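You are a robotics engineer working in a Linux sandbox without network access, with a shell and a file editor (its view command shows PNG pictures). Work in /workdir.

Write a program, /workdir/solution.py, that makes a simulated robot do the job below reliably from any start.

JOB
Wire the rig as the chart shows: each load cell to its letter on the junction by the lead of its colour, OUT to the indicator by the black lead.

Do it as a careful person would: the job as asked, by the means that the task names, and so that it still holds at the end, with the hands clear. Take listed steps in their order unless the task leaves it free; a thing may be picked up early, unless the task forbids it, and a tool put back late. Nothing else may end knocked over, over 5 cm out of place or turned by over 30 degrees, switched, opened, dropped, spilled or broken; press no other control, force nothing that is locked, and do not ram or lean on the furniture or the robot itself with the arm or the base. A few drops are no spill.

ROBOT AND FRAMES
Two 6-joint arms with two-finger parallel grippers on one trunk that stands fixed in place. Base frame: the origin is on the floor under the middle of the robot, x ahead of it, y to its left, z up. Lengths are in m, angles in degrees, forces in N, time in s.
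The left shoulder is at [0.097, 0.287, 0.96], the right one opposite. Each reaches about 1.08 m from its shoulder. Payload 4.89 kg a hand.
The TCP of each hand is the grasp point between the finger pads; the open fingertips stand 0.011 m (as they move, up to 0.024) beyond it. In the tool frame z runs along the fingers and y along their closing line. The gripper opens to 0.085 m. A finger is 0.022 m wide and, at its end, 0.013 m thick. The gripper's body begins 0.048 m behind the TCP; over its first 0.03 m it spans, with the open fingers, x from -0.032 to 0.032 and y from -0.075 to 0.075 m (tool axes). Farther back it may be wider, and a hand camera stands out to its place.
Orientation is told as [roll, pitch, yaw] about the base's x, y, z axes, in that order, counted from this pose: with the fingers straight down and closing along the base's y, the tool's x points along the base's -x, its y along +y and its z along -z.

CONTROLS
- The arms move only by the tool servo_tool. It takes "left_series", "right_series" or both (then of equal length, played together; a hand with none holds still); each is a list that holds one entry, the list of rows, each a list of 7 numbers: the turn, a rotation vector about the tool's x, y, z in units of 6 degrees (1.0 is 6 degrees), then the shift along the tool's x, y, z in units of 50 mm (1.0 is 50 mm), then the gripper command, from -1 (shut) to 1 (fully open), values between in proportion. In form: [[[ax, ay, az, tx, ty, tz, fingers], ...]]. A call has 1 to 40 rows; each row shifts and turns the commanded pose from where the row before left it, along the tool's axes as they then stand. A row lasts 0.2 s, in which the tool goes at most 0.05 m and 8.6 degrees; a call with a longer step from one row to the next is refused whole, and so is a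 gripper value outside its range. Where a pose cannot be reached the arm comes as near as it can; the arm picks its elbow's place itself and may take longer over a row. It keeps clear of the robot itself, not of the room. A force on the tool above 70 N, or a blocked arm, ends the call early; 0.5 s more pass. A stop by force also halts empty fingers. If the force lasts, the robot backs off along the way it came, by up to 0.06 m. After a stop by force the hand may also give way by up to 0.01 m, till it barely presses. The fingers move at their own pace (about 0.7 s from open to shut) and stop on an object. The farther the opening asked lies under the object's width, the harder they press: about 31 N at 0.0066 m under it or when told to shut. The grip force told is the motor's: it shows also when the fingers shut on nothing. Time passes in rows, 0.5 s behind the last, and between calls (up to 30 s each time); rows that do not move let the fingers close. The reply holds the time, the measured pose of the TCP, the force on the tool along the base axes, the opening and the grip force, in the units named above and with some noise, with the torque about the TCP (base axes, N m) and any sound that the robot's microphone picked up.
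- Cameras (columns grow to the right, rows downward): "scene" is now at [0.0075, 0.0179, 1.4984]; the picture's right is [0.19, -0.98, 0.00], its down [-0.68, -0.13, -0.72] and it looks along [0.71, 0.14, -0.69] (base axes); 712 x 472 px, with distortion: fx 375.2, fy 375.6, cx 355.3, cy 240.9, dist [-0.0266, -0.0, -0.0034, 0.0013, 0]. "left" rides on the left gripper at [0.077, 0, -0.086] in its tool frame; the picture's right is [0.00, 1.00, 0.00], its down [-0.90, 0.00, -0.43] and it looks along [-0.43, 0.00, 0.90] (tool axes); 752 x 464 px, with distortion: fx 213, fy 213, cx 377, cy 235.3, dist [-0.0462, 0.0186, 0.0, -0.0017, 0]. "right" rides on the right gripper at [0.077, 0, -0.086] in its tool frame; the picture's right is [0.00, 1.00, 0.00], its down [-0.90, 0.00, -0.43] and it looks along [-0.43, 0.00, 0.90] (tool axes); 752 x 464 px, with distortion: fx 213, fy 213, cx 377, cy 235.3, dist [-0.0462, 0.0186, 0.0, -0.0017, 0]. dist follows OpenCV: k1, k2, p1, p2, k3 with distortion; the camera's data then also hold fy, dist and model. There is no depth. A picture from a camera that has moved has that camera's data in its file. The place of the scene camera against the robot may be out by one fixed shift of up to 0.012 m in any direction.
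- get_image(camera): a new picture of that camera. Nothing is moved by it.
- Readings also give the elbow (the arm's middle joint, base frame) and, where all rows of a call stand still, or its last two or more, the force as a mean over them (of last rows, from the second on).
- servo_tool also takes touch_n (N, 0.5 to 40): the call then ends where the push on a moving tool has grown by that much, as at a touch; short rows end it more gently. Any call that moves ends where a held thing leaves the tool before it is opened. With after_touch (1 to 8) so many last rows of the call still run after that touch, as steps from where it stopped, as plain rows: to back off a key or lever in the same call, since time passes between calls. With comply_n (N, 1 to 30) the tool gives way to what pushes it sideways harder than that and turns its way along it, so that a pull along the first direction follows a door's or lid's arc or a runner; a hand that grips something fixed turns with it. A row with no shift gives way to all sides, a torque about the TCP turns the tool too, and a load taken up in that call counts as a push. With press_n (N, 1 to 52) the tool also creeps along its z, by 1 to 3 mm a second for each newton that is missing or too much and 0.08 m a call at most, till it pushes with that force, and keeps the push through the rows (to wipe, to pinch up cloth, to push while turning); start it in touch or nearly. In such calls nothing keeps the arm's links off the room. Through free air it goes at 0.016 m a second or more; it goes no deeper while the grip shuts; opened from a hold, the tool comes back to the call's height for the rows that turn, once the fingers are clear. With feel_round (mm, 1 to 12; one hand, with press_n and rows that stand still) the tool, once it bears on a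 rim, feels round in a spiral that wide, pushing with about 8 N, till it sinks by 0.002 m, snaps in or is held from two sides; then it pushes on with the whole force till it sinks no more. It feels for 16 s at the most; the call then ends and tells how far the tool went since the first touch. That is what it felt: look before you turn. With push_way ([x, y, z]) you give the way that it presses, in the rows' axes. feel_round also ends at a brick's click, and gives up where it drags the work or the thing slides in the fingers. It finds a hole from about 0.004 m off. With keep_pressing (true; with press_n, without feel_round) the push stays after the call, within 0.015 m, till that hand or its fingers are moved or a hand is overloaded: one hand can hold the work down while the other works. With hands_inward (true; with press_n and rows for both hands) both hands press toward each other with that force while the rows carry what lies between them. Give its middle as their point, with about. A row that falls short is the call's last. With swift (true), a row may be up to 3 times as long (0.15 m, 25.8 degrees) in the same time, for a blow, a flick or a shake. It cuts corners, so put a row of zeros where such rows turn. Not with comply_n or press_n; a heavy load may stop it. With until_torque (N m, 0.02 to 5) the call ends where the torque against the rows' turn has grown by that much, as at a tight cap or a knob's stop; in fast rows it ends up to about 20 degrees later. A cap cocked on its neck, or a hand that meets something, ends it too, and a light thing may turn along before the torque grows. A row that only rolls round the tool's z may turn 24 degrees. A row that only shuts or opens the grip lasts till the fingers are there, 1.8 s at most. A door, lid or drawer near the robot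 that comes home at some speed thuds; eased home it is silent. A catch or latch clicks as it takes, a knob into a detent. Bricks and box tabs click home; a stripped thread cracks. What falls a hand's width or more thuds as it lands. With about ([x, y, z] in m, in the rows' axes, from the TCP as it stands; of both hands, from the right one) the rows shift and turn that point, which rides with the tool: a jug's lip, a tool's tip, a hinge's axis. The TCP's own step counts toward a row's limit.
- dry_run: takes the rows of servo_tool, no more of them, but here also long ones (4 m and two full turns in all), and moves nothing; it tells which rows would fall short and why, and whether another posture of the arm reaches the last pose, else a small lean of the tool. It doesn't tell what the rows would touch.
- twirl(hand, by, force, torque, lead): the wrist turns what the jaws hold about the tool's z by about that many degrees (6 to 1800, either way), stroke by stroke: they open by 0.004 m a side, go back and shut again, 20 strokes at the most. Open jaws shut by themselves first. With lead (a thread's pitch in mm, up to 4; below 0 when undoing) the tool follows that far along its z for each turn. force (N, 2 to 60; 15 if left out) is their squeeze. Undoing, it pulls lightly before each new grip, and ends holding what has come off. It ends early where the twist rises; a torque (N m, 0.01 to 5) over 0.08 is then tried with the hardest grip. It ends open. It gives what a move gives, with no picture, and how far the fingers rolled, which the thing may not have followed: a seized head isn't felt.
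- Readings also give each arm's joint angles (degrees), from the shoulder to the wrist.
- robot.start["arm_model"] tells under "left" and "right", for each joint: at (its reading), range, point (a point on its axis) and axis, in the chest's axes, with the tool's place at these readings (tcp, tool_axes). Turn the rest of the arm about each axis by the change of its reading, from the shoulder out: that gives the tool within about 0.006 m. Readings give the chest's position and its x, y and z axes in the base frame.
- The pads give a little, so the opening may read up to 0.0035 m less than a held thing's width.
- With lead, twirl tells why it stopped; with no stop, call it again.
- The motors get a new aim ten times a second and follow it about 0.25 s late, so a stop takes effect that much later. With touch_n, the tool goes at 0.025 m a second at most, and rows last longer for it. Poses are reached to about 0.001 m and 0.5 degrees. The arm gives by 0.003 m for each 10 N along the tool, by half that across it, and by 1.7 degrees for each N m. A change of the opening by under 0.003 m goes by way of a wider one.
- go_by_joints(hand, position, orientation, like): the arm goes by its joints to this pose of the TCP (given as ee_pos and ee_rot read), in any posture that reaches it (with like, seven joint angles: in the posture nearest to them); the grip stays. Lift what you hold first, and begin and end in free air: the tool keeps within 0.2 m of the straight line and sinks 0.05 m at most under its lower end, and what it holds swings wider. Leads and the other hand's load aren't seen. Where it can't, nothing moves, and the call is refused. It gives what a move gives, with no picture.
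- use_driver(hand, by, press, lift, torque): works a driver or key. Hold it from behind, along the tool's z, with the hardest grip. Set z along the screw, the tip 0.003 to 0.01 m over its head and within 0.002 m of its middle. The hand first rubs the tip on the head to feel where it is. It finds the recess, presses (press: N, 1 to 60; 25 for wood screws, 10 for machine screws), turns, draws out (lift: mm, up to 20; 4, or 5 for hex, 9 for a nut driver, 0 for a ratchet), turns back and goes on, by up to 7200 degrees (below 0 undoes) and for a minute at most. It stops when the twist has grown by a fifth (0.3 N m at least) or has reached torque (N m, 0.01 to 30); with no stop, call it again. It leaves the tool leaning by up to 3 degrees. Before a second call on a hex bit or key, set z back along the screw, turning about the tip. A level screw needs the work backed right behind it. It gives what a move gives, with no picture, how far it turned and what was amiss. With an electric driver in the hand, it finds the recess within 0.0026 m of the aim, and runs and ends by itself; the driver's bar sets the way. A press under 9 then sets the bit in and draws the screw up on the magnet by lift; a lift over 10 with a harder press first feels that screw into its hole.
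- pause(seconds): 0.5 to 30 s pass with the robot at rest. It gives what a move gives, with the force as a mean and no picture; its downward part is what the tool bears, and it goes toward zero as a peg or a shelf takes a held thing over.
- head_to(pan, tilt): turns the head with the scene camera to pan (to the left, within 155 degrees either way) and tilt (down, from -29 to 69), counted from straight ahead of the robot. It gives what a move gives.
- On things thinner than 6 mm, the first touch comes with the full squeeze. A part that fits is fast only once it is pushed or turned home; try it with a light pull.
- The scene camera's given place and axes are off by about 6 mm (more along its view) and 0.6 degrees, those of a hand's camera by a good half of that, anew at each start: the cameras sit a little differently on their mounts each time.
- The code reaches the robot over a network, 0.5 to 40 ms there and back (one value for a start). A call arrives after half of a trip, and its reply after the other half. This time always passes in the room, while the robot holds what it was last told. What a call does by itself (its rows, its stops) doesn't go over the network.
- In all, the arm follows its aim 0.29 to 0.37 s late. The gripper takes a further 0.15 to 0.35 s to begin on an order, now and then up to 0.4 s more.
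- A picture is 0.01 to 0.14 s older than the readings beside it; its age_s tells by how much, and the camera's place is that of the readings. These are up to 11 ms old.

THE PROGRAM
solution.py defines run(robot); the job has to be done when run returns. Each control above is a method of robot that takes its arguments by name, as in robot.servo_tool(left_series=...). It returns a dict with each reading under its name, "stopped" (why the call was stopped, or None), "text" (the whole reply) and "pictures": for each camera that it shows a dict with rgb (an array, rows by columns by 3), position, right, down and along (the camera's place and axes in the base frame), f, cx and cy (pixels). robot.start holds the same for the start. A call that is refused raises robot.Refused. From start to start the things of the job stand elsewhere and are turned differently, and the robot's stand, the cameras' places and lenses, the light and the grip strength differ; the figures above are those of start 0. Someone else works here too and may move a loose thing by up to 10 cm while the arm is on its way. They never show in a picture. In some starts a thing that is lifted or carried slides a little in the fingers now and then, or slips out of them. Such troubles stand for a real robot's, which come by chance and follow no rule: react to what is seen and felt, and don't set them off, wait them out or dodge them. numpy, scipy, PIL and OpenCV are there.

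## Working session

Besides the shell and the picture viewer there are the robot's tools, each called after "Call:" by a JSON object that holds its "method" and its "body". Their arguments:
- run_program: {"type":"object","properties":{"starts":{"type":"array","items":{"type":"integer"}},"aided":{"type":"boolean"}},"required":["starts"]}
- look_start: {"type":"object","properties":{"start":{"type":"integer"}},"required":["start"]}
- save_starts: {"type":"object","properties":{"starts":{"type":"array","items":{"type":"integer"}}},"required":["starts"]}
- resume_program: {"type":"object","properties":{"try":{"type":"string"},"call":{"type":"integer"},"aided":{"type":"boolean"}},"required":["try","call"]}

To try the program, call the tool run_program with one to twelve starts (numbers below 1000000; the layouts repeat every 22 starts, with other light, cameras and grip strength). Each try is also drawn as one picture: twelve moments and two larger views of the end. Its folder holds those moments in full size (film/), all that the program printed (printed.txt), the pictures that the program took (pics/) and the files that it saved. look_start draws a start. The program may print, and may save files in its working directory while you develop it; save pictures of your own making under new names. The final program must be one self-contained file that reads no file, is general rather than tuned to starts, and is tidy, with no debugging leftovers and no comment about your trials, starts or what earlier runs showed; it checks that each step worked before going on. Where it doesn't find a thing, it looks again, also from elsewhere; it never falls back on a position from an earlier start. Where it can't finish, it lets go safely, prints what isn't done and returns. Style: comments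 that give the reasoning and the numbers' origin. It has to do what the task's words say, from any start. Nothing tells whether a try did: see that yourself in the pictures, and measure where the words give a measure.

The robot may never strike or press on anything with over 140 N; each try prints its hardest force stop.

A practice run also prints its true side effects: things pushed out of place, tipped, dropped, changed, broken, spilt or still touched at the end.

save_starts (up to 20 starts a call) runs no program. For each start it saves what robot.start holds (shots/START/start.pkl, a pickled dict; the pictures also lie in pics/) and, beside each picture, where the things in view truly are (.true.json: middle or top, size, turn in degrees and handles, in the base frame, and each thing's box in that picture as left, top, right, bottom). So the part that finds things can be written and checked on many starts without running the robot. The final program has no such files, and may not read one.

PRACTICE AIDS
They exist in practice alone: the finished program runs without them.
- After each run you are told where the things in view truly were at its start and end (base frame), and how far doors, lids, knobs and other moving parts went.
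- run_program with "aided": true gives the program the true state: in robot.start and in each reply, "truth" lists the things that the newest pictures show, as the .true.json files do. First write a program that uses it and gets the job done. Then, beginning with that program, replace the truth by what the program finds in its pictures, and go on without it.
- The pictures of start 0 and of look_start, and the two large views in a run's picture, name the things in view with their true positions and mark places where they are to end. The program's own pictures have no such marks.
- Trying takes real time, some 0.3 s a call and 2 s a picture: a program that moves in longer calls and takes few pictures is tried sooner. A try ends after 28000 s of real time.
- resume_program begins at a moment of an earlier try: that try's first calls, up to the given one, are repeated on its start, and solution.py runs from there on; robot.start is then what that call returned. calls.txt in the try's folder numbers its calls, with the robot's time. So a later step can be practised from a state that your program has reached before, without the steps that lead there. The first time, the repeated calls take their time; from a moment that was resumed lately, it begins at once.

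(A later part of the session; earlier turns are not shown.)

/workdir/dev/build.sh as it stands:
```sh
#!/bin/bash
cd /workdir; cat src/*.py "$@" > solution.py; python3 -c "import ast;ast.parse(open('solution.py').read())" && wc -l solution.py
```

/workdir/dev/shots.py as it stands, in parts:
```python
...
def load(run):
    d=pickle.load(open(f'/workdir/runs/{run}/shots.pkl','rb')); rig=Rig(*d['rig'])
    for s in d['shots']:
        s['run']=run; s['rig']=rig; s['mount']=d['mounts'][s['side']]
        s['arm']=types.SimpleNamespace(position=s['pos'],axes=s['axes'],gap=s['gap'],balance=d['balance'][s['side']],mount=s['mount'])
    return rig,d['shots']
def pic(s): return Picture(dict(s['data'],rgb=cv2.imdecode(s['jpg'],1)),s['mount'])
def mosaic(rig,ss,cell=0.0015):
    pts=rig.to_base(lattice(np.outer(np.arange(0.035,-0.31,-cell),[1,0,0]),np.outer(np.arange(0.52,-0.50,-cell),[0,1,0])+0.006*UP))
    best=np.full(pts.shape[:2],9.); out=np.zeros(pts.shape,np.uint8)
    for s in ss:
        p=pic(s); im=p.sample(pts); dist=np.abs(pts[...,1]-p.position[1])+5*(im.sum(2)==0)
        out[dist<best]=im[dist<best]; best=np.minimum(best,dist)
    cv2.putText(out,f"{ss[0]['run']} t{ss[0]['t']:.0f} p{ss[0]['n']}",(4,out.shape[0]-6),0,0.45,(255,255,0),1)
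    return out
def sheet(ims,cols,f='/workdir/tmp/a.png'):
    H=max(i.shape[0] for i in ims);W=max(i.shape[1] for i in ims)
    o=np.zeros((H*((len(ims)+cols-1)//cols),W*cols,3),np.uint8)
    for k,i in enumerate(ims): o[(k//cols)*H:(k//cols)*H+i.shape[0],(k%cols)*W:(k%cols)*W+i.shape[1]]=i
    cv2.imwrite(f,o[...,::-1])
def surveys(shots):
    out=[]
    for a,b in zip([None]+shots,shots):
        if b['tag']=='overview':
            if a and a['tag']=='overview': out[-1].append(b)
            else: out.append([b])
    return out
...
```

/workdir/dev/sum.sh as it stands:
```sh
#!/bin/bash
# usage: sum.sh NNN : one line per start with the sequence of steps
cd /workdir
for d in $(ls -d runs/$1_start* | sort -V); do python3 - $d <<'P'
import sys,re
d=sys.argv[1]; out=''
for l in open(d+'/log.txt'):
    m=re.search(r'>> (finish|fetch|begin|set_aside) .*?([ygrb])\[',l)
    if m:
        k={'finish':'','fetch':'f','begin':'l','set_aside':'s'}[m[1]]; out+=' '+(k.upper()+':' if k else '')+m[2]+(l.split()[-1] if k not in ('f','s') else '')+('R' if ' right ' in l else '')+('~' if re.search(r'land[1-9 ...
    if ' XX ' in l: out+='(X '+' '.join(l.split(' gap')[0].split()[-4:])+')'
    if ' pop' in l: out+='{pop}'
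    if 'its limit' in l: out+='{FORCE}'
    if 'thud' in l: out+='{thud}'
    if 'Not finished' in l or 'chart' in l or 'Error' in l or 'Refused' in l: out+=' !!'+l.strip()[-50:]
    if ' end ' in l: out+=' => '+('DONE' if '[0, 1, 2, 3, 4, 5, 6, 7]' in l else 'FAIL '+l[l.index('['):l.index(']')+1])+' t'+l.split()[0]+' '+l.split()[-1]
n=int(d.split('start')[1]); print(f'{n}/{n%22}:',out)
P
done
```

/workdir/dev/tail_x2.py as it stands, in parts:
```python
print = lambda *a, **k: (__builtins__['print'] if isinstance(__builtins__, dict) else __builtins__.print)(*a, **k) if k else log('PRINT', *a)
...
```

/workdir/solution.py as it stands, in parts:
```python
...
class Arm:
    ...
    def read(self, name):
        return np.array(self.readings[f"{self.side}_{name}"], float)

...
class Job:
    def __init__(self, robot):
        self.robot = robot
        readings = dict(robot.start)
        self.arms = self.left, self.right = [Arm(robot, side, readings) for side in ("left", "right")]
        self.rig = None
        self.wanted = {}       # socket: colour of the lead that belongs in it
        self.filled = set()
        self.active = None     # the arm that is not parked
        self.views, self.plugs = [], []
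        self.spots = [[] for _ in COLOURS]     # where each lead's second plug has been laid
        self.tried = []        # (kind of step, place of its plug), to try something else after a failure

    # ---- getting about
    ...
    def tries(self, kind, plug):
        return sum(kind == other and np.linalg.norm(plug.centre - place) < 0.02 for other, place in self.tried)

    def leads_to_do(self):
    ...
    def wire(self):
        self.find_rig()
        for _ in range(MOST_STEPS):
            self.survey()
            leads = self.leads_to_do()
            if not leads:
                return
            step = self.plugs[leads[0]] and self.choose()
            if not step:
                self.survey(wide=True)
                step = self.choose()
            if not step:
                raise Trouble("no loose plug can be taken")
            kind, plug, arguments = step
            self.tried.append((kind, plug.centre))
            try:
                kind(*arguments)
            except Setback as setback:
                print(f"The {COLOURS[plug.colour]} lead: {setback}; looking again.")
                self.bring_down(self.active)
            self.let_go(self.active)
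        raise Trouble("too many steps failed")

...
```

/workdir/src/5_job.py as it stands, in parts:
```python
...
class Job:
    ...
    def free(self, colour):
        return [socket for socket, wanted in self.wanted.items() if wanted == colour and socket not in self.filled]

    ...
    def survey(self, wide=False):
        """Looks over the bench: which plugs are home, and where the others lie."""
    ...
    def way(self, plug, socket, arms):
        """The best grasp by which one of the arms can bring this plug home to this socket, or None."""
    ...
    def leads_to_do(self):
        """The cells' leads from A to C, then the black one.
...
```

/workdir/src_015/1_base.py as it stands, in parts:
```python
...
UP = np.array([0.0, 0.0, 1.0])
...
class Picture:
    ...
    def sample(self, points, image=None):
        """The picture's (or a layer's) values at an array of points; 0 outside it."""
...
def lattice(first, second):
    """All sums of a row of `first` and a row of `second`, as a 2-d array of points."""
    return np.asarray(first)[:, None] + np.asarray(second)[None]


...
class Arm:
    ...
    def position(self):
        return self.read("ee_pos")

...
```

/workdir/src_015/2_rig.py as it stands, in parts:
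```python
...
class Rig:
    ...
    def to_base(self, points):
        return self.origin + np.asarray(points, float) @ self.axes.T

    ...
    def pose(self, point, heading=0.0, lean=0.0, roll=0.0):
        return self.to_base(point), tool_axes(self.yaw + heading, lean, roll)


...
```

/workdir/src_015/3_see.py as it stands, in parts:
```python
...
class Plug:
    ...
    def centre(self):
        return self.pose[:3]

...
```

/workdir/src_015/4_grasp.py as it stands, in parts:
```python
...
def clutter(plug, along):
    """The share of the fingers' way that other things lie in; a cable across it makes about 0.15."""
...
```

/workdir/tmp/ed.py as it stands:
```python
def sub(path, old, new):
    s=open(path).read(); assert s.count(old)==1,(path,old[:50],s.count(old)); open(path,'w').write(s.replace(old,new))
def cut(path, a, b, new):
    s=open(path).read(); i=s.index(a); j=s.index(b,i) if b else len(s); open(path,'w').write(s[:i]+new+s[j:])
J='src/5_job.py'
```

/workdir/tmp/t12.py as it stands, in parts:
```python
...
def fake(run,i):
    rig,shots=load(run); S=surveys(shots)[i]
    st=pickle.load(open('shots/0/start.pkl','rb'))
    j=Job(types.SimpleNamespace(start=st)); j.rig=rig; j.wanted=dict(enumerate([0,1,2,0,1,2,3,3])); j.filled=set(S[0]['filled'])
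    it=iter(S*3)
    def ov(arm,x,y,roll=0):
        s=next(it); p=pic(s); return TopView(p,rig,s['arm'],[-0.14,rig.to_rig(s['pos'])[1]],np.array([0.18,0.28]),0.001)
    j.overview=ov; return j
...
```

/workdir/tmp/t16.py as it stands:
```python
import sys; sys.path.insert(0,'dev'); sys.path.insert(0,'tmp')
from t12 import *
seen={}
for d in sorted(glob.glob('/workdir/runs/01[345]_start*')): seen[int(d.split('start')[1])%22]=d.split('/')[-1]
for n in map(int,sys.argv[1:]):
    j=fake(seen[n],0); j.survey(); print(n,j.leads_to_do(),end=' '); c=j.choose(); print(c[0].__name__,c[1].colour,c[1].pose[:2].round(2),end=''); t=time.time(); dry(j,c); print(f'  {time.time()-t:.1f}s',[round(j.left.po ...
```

```bash
cd /workdir && python3 tmp/t16.py 11 | grep -oE "hoist [^h]*True" ; dev/build.sh dev/log.py dev/tail_x2.py; grep -c JUNCTION_Y solution.py; dev/sum.sh 016
```

```text
hoist [-0.14  0.19] [-0.11  0.6 ] True
1243 solution.py
3
121/11:  S:r S:g S:b L:y0 y0 L:g1 g4 L:r2 L:r5{pop} r5 L:b6 b7 => DONE t647.0 1181s
123/13:  S:r S:b L:y0 y3 L:g1 g1 L:r2 r2 L:b6 b7 => DONE t556.2 1057s
125/15:  S:r S:g S:b L:y0 y3 L:g1 g4 L:r2 r2 L:b6 L:b6{pop} b7 => DONE t656.4 1207s
126/16:  S:r S:b{thud} L:y0 y3 L:g1 g1 L:b6 b7 !!73 PRINT Not finished: no loose plug can be taken. => FAIL [0, 1, 3, 4, 6, 7] t546.0 940s
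127/17:  S:g S:r S:b L:y0 y3 L:g1 g4 L:r2 r2 L:b6 L:b6{pop} b7 => DONE t639.0 1204s
128/18:  S:r S:b L:y0 y0 L:g1 g1 L:r2 r2 L:b6 b7 => DONE t556.1 1010s
130/20:  S:r S:g S:b L:y0 y0 L:g1 g4 L:r2 r2 L:b6 b7 => DONE t607.8 1129s
133/1:  S:r S:b L:y0 y0 L:g1 g1 L:r2 r2 L:b6 L:b6{pop} b7 => DONE t586.0 1108s
134/2:  S:r S:b L:y0 y0 L:g1 g4 L:r2 L:r5{pop} r5 L:b6 b7 => DONE t585.4 1117s
135/3:  S:r S:b L:y0 y0 L:g1{thud} g4 L:r2 r2 !!59 PRINT Not finished: no loose plug can be taken. => FAIL [0, 1, 2, 3, 4, 5] t474.0 869s
136/4:  S:r S:b L:y0 y3 L:g1 g1 L:r2 r2 L:b6 b7 => DONE t576.3 1078s
140/8:  S:r S:b L:y0 y3 L:g1 g4 L:r2 r2 L:b6 L:b6{pop} b7 => DONE t570.8 1028s
```

```bash
cd /workdir && grep -B3 -A3 "thud" runs/016_start135/log.txt | cut -c1-200; for n in 125 127 133 140 121 134; do grep -B1 -E ">> begin G\([br]\[-15" runs/016_start$n/log.txt | head -1| cut -c1-150; done; python3 dev/shots.py 016_start135:2,3,4,5 016_start125:10 016_start127:10 016_start133:9 016_start140:9 016_start134:7
```

```text
 265.3 c146 p33 close_look -> g[-107,-264,8 h120 r0 s0.73] 
 272.0 c151 p33 pick -> grip(-3.9,19.4 l10) gap 15.9 at [ -99. -277.   66.]
 272.0 c151 p33 >> hoist_path left grip(-3.9,19.4 l10) 1 [-0.12  -0.22   0.008] [-0.11   0.085  0.   ] 0
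 295.7 c156 p33    ! pause thud, thud  [0.6, -0.7, -0.5]
 300.1 c159 p34    ! servo_tool snap row 11 (left hand): the force on the tool changed by as much as was asked; the  [0.3, 0.0, -0.7]
 300.1 c159 p34 plug_in ->  slid 0.3 gap 15.9 at [-22.  85.  58.]
 311.3 c170 p37 survey ->   g[-164,-153,8 h295 r0 s0.58] r[-60,425,8 h49 r0 s0.64] r[-95,109,8 h291 r0 s0.51]  F013
 569.5 c298 p61 survey ->     b[-154,-400,8 h302 r0 s0.43] F0123456
 552.6 c299 p61 survey ->     b[-143,-420,8 h271 r-0 s0.45] F0123456
 502.0 c273 p57 survey ->     b[-154,-397,8 h304 r-0 s0.42] F0123456
 486.9 c273 p57 survey ->     b[-169,-368,8 h302 r-0 s0.43] F0123456
 461.2 c245 p51 survey ->    r[-161,-380,8 h298 r0 s0.67] b[-192,420,8 h81 r-0 s0.66] b[-164,69,8 h289 r0 s0.39] F01345
 408.3 c222 p47 survey ->    r[-158,-372,8 h299 r0 s0.69] b[-61,421,8 h80 r0 s0.64] b[-58,56,8 h292 r-0 s0.52] F01345
```

View /workdir/tmp/a.png

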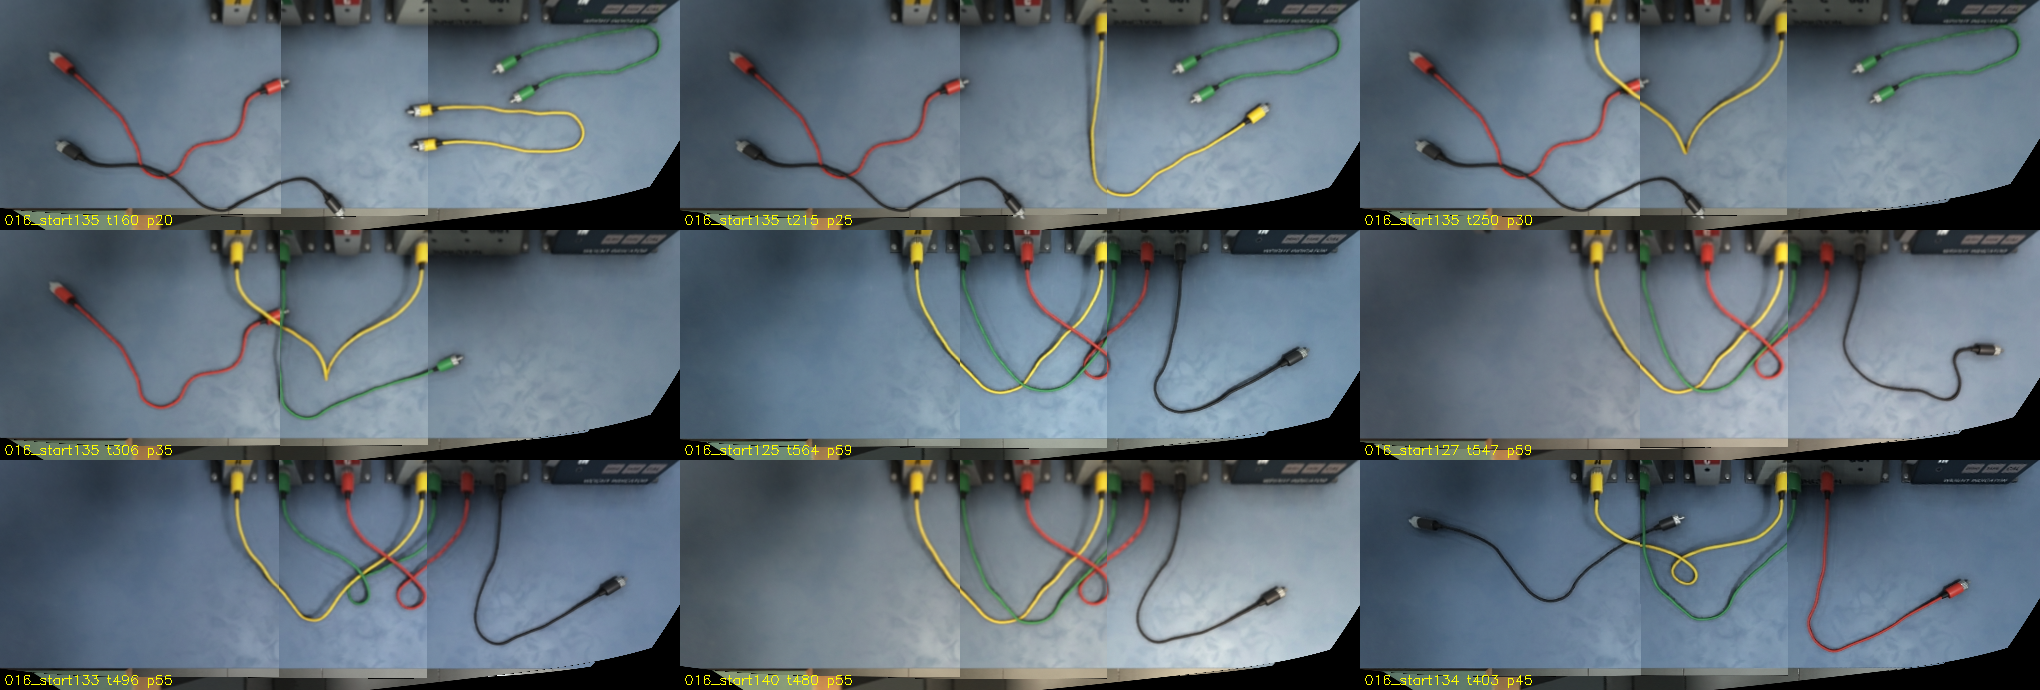

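```bash
cd /workdir && cat > tmp/t17.py <<'P'
import sys; sys.path.insert(0,'dev'); sys.path.insert(0,'tmp')
from t12 import *
ims=[]
for a in sys.argv[1:]:
    run,i=a.split(':'); j=fake(run,int(i)); j.survey(); c=j.leads_to_do()[0]
    for p in j.plugs[c][:1]:
        g=j.way(p,j.free(c)[0],j.arms)
        print(a,p.pose.round(3),g and (round(g.cost,2),g.arm.side,g.grip.lean),[round(clutter(p,s),3) for s in (-0.008,-0.004,0)],p.view.camera.round(2))
        v=p.view; i0,j0=((p.centre[:2]-v.corner)/v.cell).astype(int)
        crop=lambda im: cv2.resize(np.ascontiguousarray(im[max(i0-40,0):i0+40,max(j0-40,0):j0+40][::-1,::-1]),(240,240),interpolation=cv2.INTER_NEAREST)
        ims.append(np.vstack([crop(v.rgb),crop(np.dstack([(v.things*255).astype(np.uint8)]*3))]))
sheet(ims,6)
P
python3 tmp/t17.py 016_start125:10 016_start127:10 016_start133:9 016_start140:9 016_start134:7 016_start121:8
```

```text
016_start125:10 [ -0.154  -0.4     0.008 302.447   0.   ] (np.float64(0.34), 'left', 20) [np.float32(0.0), np.float32(0.0), np.float32(0.0)] [-0.16 -0.24  0.3 ]
016_start127:10 [ -0.143  -0.42    0.008 271.283  -0.   ] (np.float64(0.34), 'left', 20) [np.float32(0.0), np.float32(0.0), np.float32(0.0)] [-0.16 -0.24  0.31]
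016_start133:9 [ -0.154  -0.397   0.008 303.46   -0.   ] (np.float64(0.34), 'left', 20) [np.float32(0.0), np.float32(0.0), np.float32(0.0)] [-0.16 -0.24  0.3 ]
016_start140:9 [ -0.169  -0.368   0.008 302.041  -0.   ] (np.float64(0.34), 'left', 20) [np.float32(0.0), np.float32(0.0), np.float32(0.0)] [-0.16 -0.24  0.3 ]
016_start134:7 [ -0.158  -0.372   0.008 300.581   0.   ] (np.float64(0.03), 'left', 10) [np.float32(0.0), np.float32(0.0), np.float32(0.0)] [-0.16 -0.24  0.3 ]
016_start121:8 [ -0.16   -0.38    0.008 298.845  -0.   ] (np.float64(0.03), 'left', 10) [np.float32(0.0), np.float32(0.0), np.float32(0.0)] [-0.16 -0.24  0.31]
```

View /workdir/tmp/a.png

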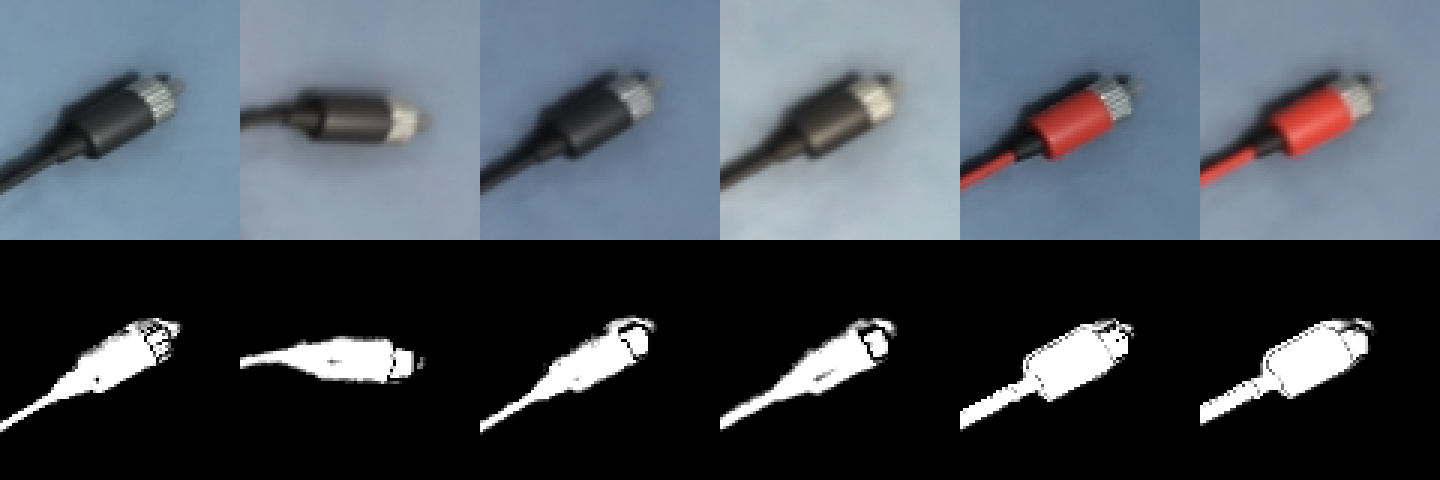

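```bash
cd /workdir && python3 - <<'P'
exec(open('tmp/ed.py').read())
sub(J,"        self.tried = []        # (kind of step, place of its plug), to try something else after a failure\n","        self.tried = []        # (kind of step, its plug), to try something else after a failure\n")
sub(J,"        return sum(kind == other and np.linalg.norm(plug.centre - place) < 0.02 for other, place in self.tried)\n",
"""        return sum((kind, plug.colour) == (old_kind, old.colour) and np.linalg.norm(plug.centre - old.centre) < 0.02
                   for old_kind, old in self.tried)
""")
sub(J,"self.tried.append((kind, plug.centre))","self.tried.append((kind, plug))")
P
dev/build.sh dev/log.py dev/tail_x2.py; grep -c "old_kind" solution.py; python3 tmp/t12.py 016_start125:10 | cut -c1-200
```

```text
1244 solution.py
2
016_start125 10 {0, 1, 2, 3, 4, 5, 6} 1.6 0.3 ('finish', 3, array([ -0.154,  -0.4  ,   0.008, 302.447,   0.   ]))     plug_in 7
```

Call:
{"method": "run_program", "body": {"starts": [143,145,147,148,149,150,152,155,156,157,158,162]}}

```text
start 143: the program ran to its end; ended at 631 s after 358 calls; force stops 0; side effects: none; picture: runs/017_start143/film.png
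truly, at the start (base frame, m): red lead middle [0.7, 0.405, 0.743]; red plug middle [0.669, 0.53, 0.748], turned 2.0 degrees; red plug middle [0.721, 0.532, 0.748], turned 2.0 degrees; black lead middle [0.845, 0.342, 0.743]; black plug middle [0.834, 0.466, 0.748], turned -7.0 degrees; black plug middle [0.885, 0.459, 0.748], turned -6.0 degrees; yellow lead middle [0.675, 0.083, 0.743]; yellow plug middle [0.684, 0.226, 0.748], turned -35.0 degrees; yellow plug middle [0.726, 0.196, 0.748], turned -35.0 degrees; green lead middle [0.859, 0.106, 0.743]; green plug middle [0.812, 0.228, 0.748], turned -164.0 degrees; green plug middle [0.862, 0.242, 0.748], turned 16.0 degrees
truly, at the end (base frame, m): red lead middle [0.762, 0.288, 0.761]; red plug middle [0.879, 0.38, 0.78], turned -104.0 degrees; red plug middle [0.88, 0.193, 0.78], turned 91.0 degrees; black lead middle [0.762, 0.101, 0.76]; black plug middle [0.88, 0.149, 0.78], turned 94.0 degrees; black plug middle [0.88, 0.045, 0.78], turned 108.0 degrees; yellow lead middle [0.764, 0.403, 0.759]; yellow plug middle [0.879, 0.55, 0.78], turned -58.0 degrees; yellow plug middle [0.88, 0.281, 0.78], turned -84.0 degrees; green lead middle [0.763, 0.363, 0.758]; green plug middle [0.879, 0.465, 0.78], turned -51.0 degrees; green plug middle [0.88, 0.237, 0.78], turned -97.0 degrees; knurled weight top middle [0.3, 0.885, 0.768], turned 90.0 degrees

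start 145: the program ran to its end; ended at 582 s after 330 calls; force stops 0; side effects: none; picture: runs/017_start145/film.png
truly, at the start (base frame, m): red lead middle [0.806, 0.403, 0.743]; red plug middle [0.79, 0.504, 0.748], turned 31.0 degrees; red plug middle [0.834, 0.531, 0.748], turned 31.0 degrees; black lead middle [0.87, 0.311, 0.743]; black plug middle [0.837, 0.415, 0.748], turned 26.0 degrees; black plug middle [0.883, 0.438, 0.748], turned 26.0 degrees; yellow lead middle [0.709, -0.022, 0.743]; yellow plug middle [0.673, 0.111, 0.748], turned 4.0 degrees; yellow plug middle [0.725, 0.115, 0.748], turned 5.0 degrees; green lead middle [0.85, -0.063, 0.743]; green plug middle [0.784, 0.045, 0.748], turned -149.0 degrees; green plug middle [0.828, 0.072, 0.748], turned 31.0 degrees
truly, at the end (base frame, m): red lead middle [0.771, 0.215, 0.762]; red plug middle [0.88, 0.28, 0.78], turned -89.0 degrees; red plug middle [0.88, 0.093, 0.78], turned 91.0 degrees; black lead middle [0.771, 0.03, 0.759]; black plug middle [0.88, 0.049, 0.78], turned 89.0 degrees; black plug middle [0.88, -0.055, 0.78], turned -95.0 degrees; yellow lead middle [0.762, 0.315, 0.758]; yellow plug middle [0.88, 0.45, 0.78], turned -86.0 degrees; yellow plug middle [0.88, 0.181, 0.78], turned -145.0 degrees; green lead middle [0.762, 0.261, 0.76]; green plug middle [0.88, 0.365, 0.78], turned 75.0 degrees; green plug middle [0.88, 0.137, 0.78], turned 91.0 degrees; knurled weight top middle [0.3, 0.785, 0.768], turned 90.0 degrees; yellow duster middle [0.765, -0.497, 0.765]

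start 147: the program ran to its end; ended at 717 s after 402 calls; force stops 0; side effects: none; picture: runs/017_start147/film.png
truly, at the start (base frame, m): red lead middle [0.702, 0.236, 0.743]; red plug middle [0.66, 0.353, 0.748], turned 16.0 degrees; red plug middle [0.709, 0.367, 0.748], turned 16.0 degrees; black lead middle [0.823, 0.247, 0.743]; black plug middle [0.775, 0.361, 0.748], turned 11.0 degrees; black plug middle [0.826, 0.371, 0.748], turned 11.0 degrees; yellow lead middle [0.778, -0.12, 0.743]; yellow plug middle [0.692, -0.011, 0.748], turned 27.0 degrees; yellow plug middle [0.739, 0.013, 0.748], turned 28.0 degrees; green lead middle [0.767, 0.025, 0.744]; green plug middle [0.74, 0.153, 0.748], turned -179.0 degrees; green plug middle [0.792, 0.155, 0.748], turned 6.0 degrees
truly, at the end (base frame, m): red lead middle [0.763, 0.195, 0.76]; red plug middle [0.88, 0.28, 0.78], turned -54.0 degrees; red plug middle [0.88, 0.093, 0.78], turned 90.0 degrees; black lead middle [0.763, 0.009, 0.759]; black plug middle [0.879, 0.049, 0.779], turned 84.0 degrees; black plug middle [0.88, -0.055, 0.78], turned 94.0 degrees; yellow lead middle [0.762, 0.314, 0.758]; yellow plug middle [0.88, 0.45, 0.78], turned -97.0 degrees; yellow plug middle [0.88, 0.181, 0.779], turned -84.0 degrees; green lead middle [0.761, 0.251, 0.757]; green plug middle [0.88, 0.365, 0.78], turned 86.0 degrees; green plug middle [0.88, 0.137, 0.78], turned 87.0 degrees; yellow duster middle [0.765, -0.497, 0.765]

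start 148: the program ran to its end; ended at 654 s after 382 calls; force stops 0; side effects: none; picture: runs/017_start148/film.png
truly, at the start (base frame, m): red lead middle [0.772, 0.368, 0.745]; red plug middle [0.775, 0.492, 0.748], turned -8.0 degrees; red plug middle [0.827, 0.485, 0.748], turned -8.0 degrees; black lead middle [0.72, 0.294, 0.743]; black plug middle [0.753, 0.413, 0.748], turned -27.0 degrees; black plug middle [0.8, 0.389, 0.748], turned -27.0 degrees; yellow lead middle [0.713, -0.04, 0.744]; yellow plug middle [0.676, 0.092, 0.748], turned 7.0 degrees; yellow plug middle [0.725, 0.099, 0.748], turned 1.0 degrees; green lead middle [0.76, -0.05, 0.745]; green plug middle [0.799, 0.079, 0.747], turned 154.0 degrees; green plug middle [0.844, 0.052, 0.747], turned 157.0 degrees
truly, at the end (base frame, m): red lead middle [0.765, 0.204, 0.761]; red plug middle [0.88, 0.28, 0.78], turned 75.0 degrees; red plug middle [0.88, 0.093, 0.78], turned 85.0 degrees; black lead middle [0.764, -0.016, 0.767]; black plug middle [0.88, -0.055, 0.78], turned -92.0 degrees; black plug middle [0.88, 0.049, 0.78], turned -90.0 degrees; yellow lead middle [0.764, 0.317, 0.758]; yellow plug middle [0.88, 0.45, 0.78], turned 90.0 degrees; yellow plug middle [0.88, 0.181, 0.78], turned -88.0 degrees; green lead middle [0.767, 0.244, 0.764]; green plug middle [0.88, 0.365, 0.78], turned -135.0 degrees; green plug middle [0.88, 0.137, 0.78], turned 90.0 degrees; yellow duster middle [0.765, -0.497, 0.765]

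start 149: the program ran to its end; ended at 579 s after 330 calls; force stops 0; side effects: none; picture: runs/017_start149/film.png
truly, at the start (base frame, m): red lead middle [0.79, 0.417, 0.743]; red plug middle [0.79, 0.546, 0.748], turned -12.0 degrees; red plug middle [0.841, 0.535, 0.748], turned -12.0 degrees; black lead middle [0.788, 0.255, 0.743]; black plug middle [0.774, 0.35, 0.748], turned -18.0 degrees; black plug middle [0.824, 0.334, 0.748], turned -18.0 degrees; yellow lead middle [0.753, 0.007, 0.743]; yellow plug middle [0.672, 0.12, 0.748], turned 25.0 degrees; yellow plug middle [0.719, 0.142, 0.748], turned 25.0 degrees; green lead middle [0.854, 0.084, 0.743]; green plug middle [0.794, 0.192, 0.748], turned -148.0 degrees; green plug middle [0.838, 0.22, 0.748], turned 34.0 degrees
truly, at the end (base frame, m): red lead middle [0.762, 0.25, 0.765]; red plug middle [0.88, 0.33, 0.78], turned 87.0 degrees; red plug middle [0.88, 0.143, 0.78], turned -88.0 degrees; black lead middle [0.791, 0.023, 0.781]; black plug middle [0.88, -0.005, 0.78], turned -91.0 degrees; black plug middle [0.88, 0.099, 0.78], turned -87.0 degrees; yellow lead middle [0.762, 0.359, 0.758]; yellow plug middle [0.88, 0.5, 0.78], turned -88.0 degrees; yellow plug middle [0.88, 0.231, 0.779], turned 10.0 degrees; green lead middle [0.771, 0.305, 0.769]; green plug middle [0.88, 0.187, 0.78], turned 89.0 degrees; green plug middle [0.88, 0.415, 0.78], turned 90.0 degrees; knurled weight top middle [0.3, 0.835, 0.768], turned 90.0 degrees; yellow duster middle [0.765, -0.447, 0.765]

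start 150: the program ran to its end; ended at 585 s after 330 calls; force stops 0; side effects: none; picture: runs/017_start150/film.png
truly, at the start (base frame, m): red lead middle [0.785, 0.374, 0.744]; red plug middle [0.716, 0.48, 0.748], turned -160.0 degrees; red plug middle [0.762, 0.503, 0.748], turned -159.0 degrees; black lead middle [0.816, 0.315, 0.743]; black plug middle [0.804, 0.437, 0.748], turned -3.0 degrees; black plug middle [0.856, 0.433, 0.748], turned -4.0 degrees; yellow lead middle [0.697, -0.158, 0.743]; yellow plug middle [0.676, -0.021, 0.748], turned -2.0 degrees; yellow plug middle [0.728, -0.023, 0.748], turned -2.0 degrees; green lead middle [0.819, -0.036, 0.743]; green plug middle [0.752, 0.08, 0.748], turned -161.0 degrees; green plug middle [0.801, 0.097, 0.748], turned 20.0 degrees
truly, at the end (base frame, m): red lead middle [0.762, 0.187, 0.76]; red plug middle [0.88, 0.28, 0.78], turned -139.0 degrees; red plug middle [0.88, 0.093, 0.78], turned 87.0 degrees; black lead middle [0.762, 0.0, 0.759]; black plug middle [0.88, 0.049, 0.78], turned 76.0 degrees; black plug middle [0.88, -0.055, 0.78], turned 85.0 degrees; yellow lead middle [0.762, 0.315, 0.758]; yellow plug middle [0.88, 0.45, 0.78], turned -65.0 degrees; yellow plug middle [0.88, 0.181, 0.78], turned 82.0 degrees; green lead middle [0.761, 0.253, 0.758]; green plug middle [0.88, 0.365, 0.78], turned 82.0 degrees; green plug middle [0.88, 0.137, 0.779], turned 35.0 degrees; yellow duster middle [0.765, -0.497, 0.765]

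start 152: the program ran to its end; ended at 582 s after 332 calls; force stops 0; side effects: none; picture: runs/017_start152/film.png
truly, at the start (base frame, m): red lead middle [0.772, 0.398, 0.743]; red plug middle [0.763, 0.505, 0.748], turned 21.0 degrees; red plug middle [0.811, 0.523, 0.748], turned 21.0 degrees; black lead middle [0.818, 0.31, 0.743]; black plug middle [0.799, 0.432, 0.748], turned -3.0 degrees; black plug middle [0.851, 0.429, 0.748], turned -3.0 degrees; yellow lead middle [0.819, -0.118, 0.743]; yellow plug middle [0.796, 0.019, 0.748], turned -172.0 degrees; yellow plug middle [0.847, 0.018, 0.748], turned -1.0 degrees; green lead middle [0.795, 0.033, 0.743]; green plug middle [0.818, 0.165, 0.748], turned 157.0 degrees; green plug middle [0.866, 0.146, 0.748], turned 158.0 degrees
truly, at the end (base frame, m): red lead middle [0.771, 0.213, 0.766]; red plug middle [0.88, 0.28, 0.78], turned -88.0 degrees; red plug middle [0.88, 0.093, 0.78], turned 87.0 degrees; black lead middle [0.762, 0.002, 0.76]; black plug middle [0.88, 0.049, 0.78], turned 89.0 degrees; black plug middle [0.88, -0.055, 0.78], turned 89.0 degrees; yellow lead middle [0.761, 0.316, 0.76]; yellow plug middle [0.879, 0.45, 0.78], turned -91.0 degrees; yellow plug middle [0.88, 0.181, 0.78], turned 97.0 degrees; green lead middle [0.764, 0.255, 0.758]; green plug middle [0.88, 0.137, 0.78], turned 85.0 degrees; green plug middle [0.88, 0.365, 0.78], turned 91.0 degrees; yellow duster middle [0.765, -0.497, 0.765]

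start 155: the program ran to its end; ended at 924 s after 516 calls; force stops 0; side effects: none; picture: runs/017_start155/film.png
truly, at the start (base frame, m): red lead middle [0.766, 0.207, 0.745]; red plug middle [0.69, 0.315, 0.748], turned 25.0 degrees; red plug middle [0.736, 0.329, 0.748], turned 23.0 degrees; black lead middle [0.806, 0.268, 0.743]; black plug middle [0.792, 0.39, 0.748], turned -4.0 degrees; black plug middle [0.843, 0.386, 0.748], turned 173.0 degrees; yellow lead middle [0.712, -0.165, 0.743]; yellow plug middle [0.687, -0.029, 0.748], turned 0.0 degrees; yellow plug middle [0.739, -0.029, 0.748], turned 0.0 degrees; green lead middle [0.766, -0.014, 0.743]; green plug middle [0.726, 0.118, 0.748], turned 167.0 degrees; green plug middle [0.775, 0.106, 0.748], turned -13.0 degrees; yellow duster middle [0.765, -0.497, 0.765]
truly, at the end (base frame, m): red lead middle [0.762, 0.188, 0.76]; red plug middle [0.88, 0.28, 0.78], turned 73.0 degrees; red plug middle [0.88, 0.093, 0.78], turned 88.0 degrees; black lead middle [0.765, -0.019, 0.767]; black plug middle [0.879, -0.055, 0.779], turned -93.0 degrees; black plug middle [0.88, 0.049, 0.78], turned 88.0 degrees; yellow lead middle [0.767, 0.32, 0.762]; yellow plug middle [0.88, 0.181, 0.78], turned -88.0 degrees; yellow plug middle [0.88, 0.45, 0.78], turned 92.0 degrees; green lead middle [0.768, 0.253, 0.769]; green plug middle [0.88, 0.137, 0.779], turned -95.0 degrees; green plug middle [0.88, 0.365, 0.78], turned -84.0 degrees; yellow duster middle [0.765, -0.497, 0.765]

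start 156: the program ran to its end; ended at 623 s after 359 calls; force stops 0; side effects: none; picture: runs/017_start156/film.png
truly, at the start (base frame, m): red lead middle [0.702, 0.347, 0.743]; red plug middle [0.663, 0.47, 0.748], turned 6.0 degrees; red plug middle [0.715, 0.475, 0.748], turned 6.0 degrees; black lead middle [0.74, 0.261, 0.744]; black plug middle [0.759, 0.383, 0.748], turned 163.0 degrees; black plug middle [0.808, 0.365, 0.748], turned 159.0 degrees; yellow lead middle [0.675, -0.033, 0.743]; yellow plug middle [0.66, 0.109, 0.748], turned -16.0 degrees; yellow plug middle [0.709, 0.094, 0.748], turned -17.0 degrees; green lead middle [0.869, -0.151, 0.743]; green plug middle [0.811, -0.044, 0.748], turned -144.0 degrees; green plug middle [0.853, -0.014, 0.748], turned 36.0 degrees
truly, at the end (base frame, m): red lead middle [0.762, 0.188, 0.759]; red plug middle [0.88, 0.28, 0.779], turned 36.0 degrees; red plug middle [0.88, 0.093, 0.78], turned -17.0 degrees; black lead middle [0.763, -0.009, 0.769]; black plug middle [0.88, -0.055, 0.78], turned -89.0 degrees; black plug middle [0.88, 0.049, 0.78], turned -89.0 degrees; yellow lead middle [0.77, 0.313, 0.764]; yellow plug middle [0.88, 0.181, 0.78], turned -90.0 degrees; yellow plug middle [0.88, 0.45, 0.78], turned 65.0 degrees; green lead middle [0.766, 0.271, 0.761]; green plug middle [0.88, 0.365, 0.78], turned 91.0 degrees; green plug middle [0.88, 0.137, 0.78], turned 85.0 degrees; yellow duster middle [0.765, -0.497, 0.765]

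start 157: the program ran to its end; ended at 578 s after 331 calls; force stops 0; side effects: none; picture: runs/017_start157/film.png
truly, at the start (base frame, m): red lead middle [0.684, 0.251, 0.743]; red plug middle [0.656, 0.373, 0.748], turned -6.0 degrees; red plug middle [0.707, 0.367, 0.748], turned -6.0 degrees; black lead middle [0.741, 0.362, 0.743]; black plug middle [0.729, 0.488, 0.748], turned -35.0 degrees; black plug middle [0.771, 0.458, 0.748], turned -34.0 degrees; yellow lead middle [0.737, 0.078, 0.743]; yellow plug middle [0.713, 0.21, 0.748], turned 7.0 degrees; yellow plug middle [0.764, 0.216, 0.748], turned 7.0 degrees; green lead middle [0.852, -0.045, 0.743]; green plug middle [0.788, 0.065, 0.748], turned -150.0 degrees; green plug middle [0.833, 0.091, 0.748], turned 30.0 degrees
truly, at the end (base frame, m): red lead middle [0.771, 0.224, 0.76]; red plug middle [0.88, 0.33, 0.78], turned 90.0 degrees; red plug middle [0.88, 0.143, 0.78], turned -85.0 degrees; black lead middle [0.771, 0.013, 0.759]; black plug middle [0.88, 0.099, 0.78], turned 95.0 degrees; black plug middle [0.88, -0.005, 0.78], turned 111.0 degrees; yellow lead middle [0.778, 0.368, 0.766]; yellow plug middle [0.88, 0.231, 0.78], turned -90.0 degrees; yellow plug middle [0.88, 0.5, 0.78], turned 90.0 degrees; green lead middle [0.764, 0.316, 0.76]; green plug middle [0.88, 0.415, 0.78], turned 90.0 degrees; green plug middle [0.88, 0.187, 0.78], turned 91.0 degrees; yellow duster middle [0.765, -0.447, 0.765]

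start 158: the program ran to its end; ended at 799 s after 440 calls; force stops 0; side effects: none; picture: runs/017_start158/film.png
truly, at the start (base frame, m): red lead middle [0.718, 0.228, 0.745]; red plug middle [0.659, 0.344, 0.748], turned 15.0 degrees; red plug middle [0.709, 0.357, 0.747], turned 14.0 degrees; black lead middle [0.749, 0.315, 0.743]; black plug middle [0.757, 0.439, 0.748], turned -16.0 degrees; black plug middle [0.807, 0.424, 0.748], turned -15.0 degrees; yellow lead middle [0.729, -0.006, 0.743]; yellow plug middle [0.659, 0.113, 0.748], turned 20.0 degrees; yellow plug middle [0.708, 0.131, 0.748], turned 20.0 degrees; green lead middle [0.829, -0.044, 0.743]; green plug middle [0.796, 0.086, 0.748], turned -179.0 degrees; green plug middle [0.848, 0.089, 0.748], turned 177.0 degrees
truly, at the end (base frame, m): red lead middle [0.762, 0.186, 0.759]; red plug middle [0.88, 0.28, 0.78], turned -96.0 degrees; red plug middle [0.88, 0.093, 0.78], turned 90.0 degrees; black lead middle [0.766, -0.008, 0.769]; black plug middle [0.88, -0.055, 0.78], turned -90.0 degrees; black plug middle [0.88, 0.049, 0.78], turned 91.0 degrees; yellow lead middle [0.762, 0.317, 0.758]; yellow plug middle [0.88, 0.45, 0.78], turned -85.0 degrees; yellow plug middle [0.88, 0.181, 0.78], turned 86.0 degrees; green lead middle [0.761, 0.253, 0.758]; green plug middle [0.88, 0.365, 0.78], turned 85.0 degrees; green plug middle [0.88, 0.137, 0.779], turned 77.0 degrees; yellow duster middle [0.765, -0.497, 0.765]

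start 162: the program ran to its end; ended at 1006 s after 585 calls; force stops 0; side effects: none; picture: runs/017_start162/film.png
truly, at the start (base frame, m): red lead middle [0.831, 0.392, 0.748]; red plug middle [0.74, 0.481, 0.748], turned -145.0 degrees; red plug middle [0.782, 0.511, 0.748], turned 35.0 degrees; black lead middle [0.753, 0.247, 0.743]; black plug middle [0.797, 0.363, 0.748], turned -33.0 degrees; black plug middle [0.84, 0.334, 0.748], turned -33.0 degrees; yellow lead middle [0.69, -0.114, 0.743]; yellow plug middle [0.653, 0.02, 0.748], turned 5.0 degrees; yellow plug middle [0.705, 0.024, 0.748], turned 5.0 degrees; green lead middle [0.855, -0.098, 0.743]; green plug middle [0.796, 0.014, 0.748], turned -152.0 degrees; green plug middle [0.842, 0.038, 0.748], turned 28.0 degrees
truly, at the end (base frame, m): red lead middle [0.765, 0.191, 0.76]; red plug middle [0.88, 0.28, 0.78], turned 90.0 degrees; red plug middle [0.88, 0.093, 0.78], turned -92.0 degrees; black lead middle [0.763, -0.009, 0.769]; black plug middle [0.88, -0.055, 0.78], turned -89.0 degrees; black plug middle [0.88, 0.049, 0.78], turned 86.0 degrees; yellow lead middle [0.769, 0.306, 0.762]; yellow plug middle [0.88, 0.181, 0.78], turned -90.0 degrees; yellow plug middle [0.88, 0.45, 0.78], turned -86.0 degrees; green lead middle [0.763, 0.264, 0.76]; green plug middle [0.88, 0.365, 0.78], turned 91.0 degrees; green plug middle [0.88, 0.137, 0.78], turned 71.0 degrees; yellow duster middle [0.765, -0.497, 0.765]
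```

```bash
cd /workdir && cp -r src src_017 && dev/sum.sh 017; python3 - <<'P'
import sys; sys.path.insert(0,'/workdir/dev')
from shots import *
import shots as S
def mosaic2(rig,ss,cell=0.002):
    pts=rig.to_base(lattice(np.outer(np.arange(0.035,-0.31,-cell),[1,0,0]),np.outer(np.arange(0.72,-0.52,-cell),[0,1,0])+0.006*UP))
    best=np.full(pts.shape[:2],9.); out=np.zeros(pts.shape,np.uint8)
    for s in ss:
        p=pic(s); im=p.sample(pts); dist=np.abs(pts[...,1]-p.position[1])+5*(im.sum(2)==0)
        out[dist<best]=im[dist<best]; best=np.minimum(best,dist)
    cv2.putText(out,f"{ss[0]['run']} t{ss[0]['t']:.0f} p{ss[0]['n']}",(4,out.shape[0]-6),0,0.45,(255,255,0),1)
    return out
ims=[]
for d in sorted(glob.glob('/workdir/runs/017_start*')):
    rig,shots=load(d.split('/')[-1]); ims.append(mosaic2(rig,surveys(shots)[2]))
sheet(ims,3)
P
sed -i 's/def mosaic(rig,ss,cell=0.0015)/def mosaic(rig,ss,cell=0.0019)/; s/np.arange(0.52,-0.50,-cell)/np.arange(0.70,-0.52,-cell)/' dev/shots.py
```

```text
143/11:  S:r S:b L:g1 L:g4{pop} g4 L:y0 y0 L:r2 r5 L:b6 b7 => DONE t630.6 1216s
145/13:  S:r S:b L:y0 y0 L:g1 g4 L:r2 r5 L:b6 b7 => DONE t582.4 1024s
147/15:  S:r S:b S:b S:b(X is no longer there) S:b(X is no longer there) L:g1 g1 L:y0 y0 L:r2 r5 L:b6(X is no longer there) L:b6 b7 => DONE t716.6 1333s
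148/16:  S:r S:b S:b L:y0 y0 L:g1 g4 L:r2 r5 L:b6 b7 => DONE t653.8 1196s
149/17:  S:r S:b L:g1 g1 L:y0 y0 L:r2 r5 L:b6 b7 => DONE t578.8 1060s
150/18:  S:r S:b L:y0 y0 L:g1 g4 L:r2 r5 L:b6 b7 => DONE t585.0 1066s
152/20:  S:r S:b L:g1 g1 L:y0 y3 L:r2 r5 L:b6 b7 => DONE t582.4 1066s
155/1:  S:r S:b S:b S:b S:b S:b L:y0 y0 L:g1 g4 L:r2 r5 L:b6 L:b6{pop}{thud} b7 => DONE t924.0 1674s
156/2:  S:r S:b S:b L:y0 y3 L:g1 g4 L:r2 r5 L:b6 b7 => DONE t623.4 1155s
157/3:  S:r S:b L:y0 y0 L:g1 g4 L:r2 r5 L:b6 b7 => DONE t578.2 1069s
158/4:  S:r S:b S:b~ S:b S:b S:b L:y0 y3 L:g1 g4 L:r2 r5 L:b6 b7 => DONE t799.1 1567s
162/8:  S:r S:b S:b S:b(X is no longer there) S:b(X is no longer there) L:y0 y3 L:g1 g4(X in the fingers' way) L:g1{pop} g4 L:r2{thud}(X or was held back) L:r2(X did not go in) L:r2 r5 L:b6(X is no longer there) L:b6(X is no longer there) F:b L:b6(X did not go in) L:b6 b7 => DONE t1005.9 1921s
```

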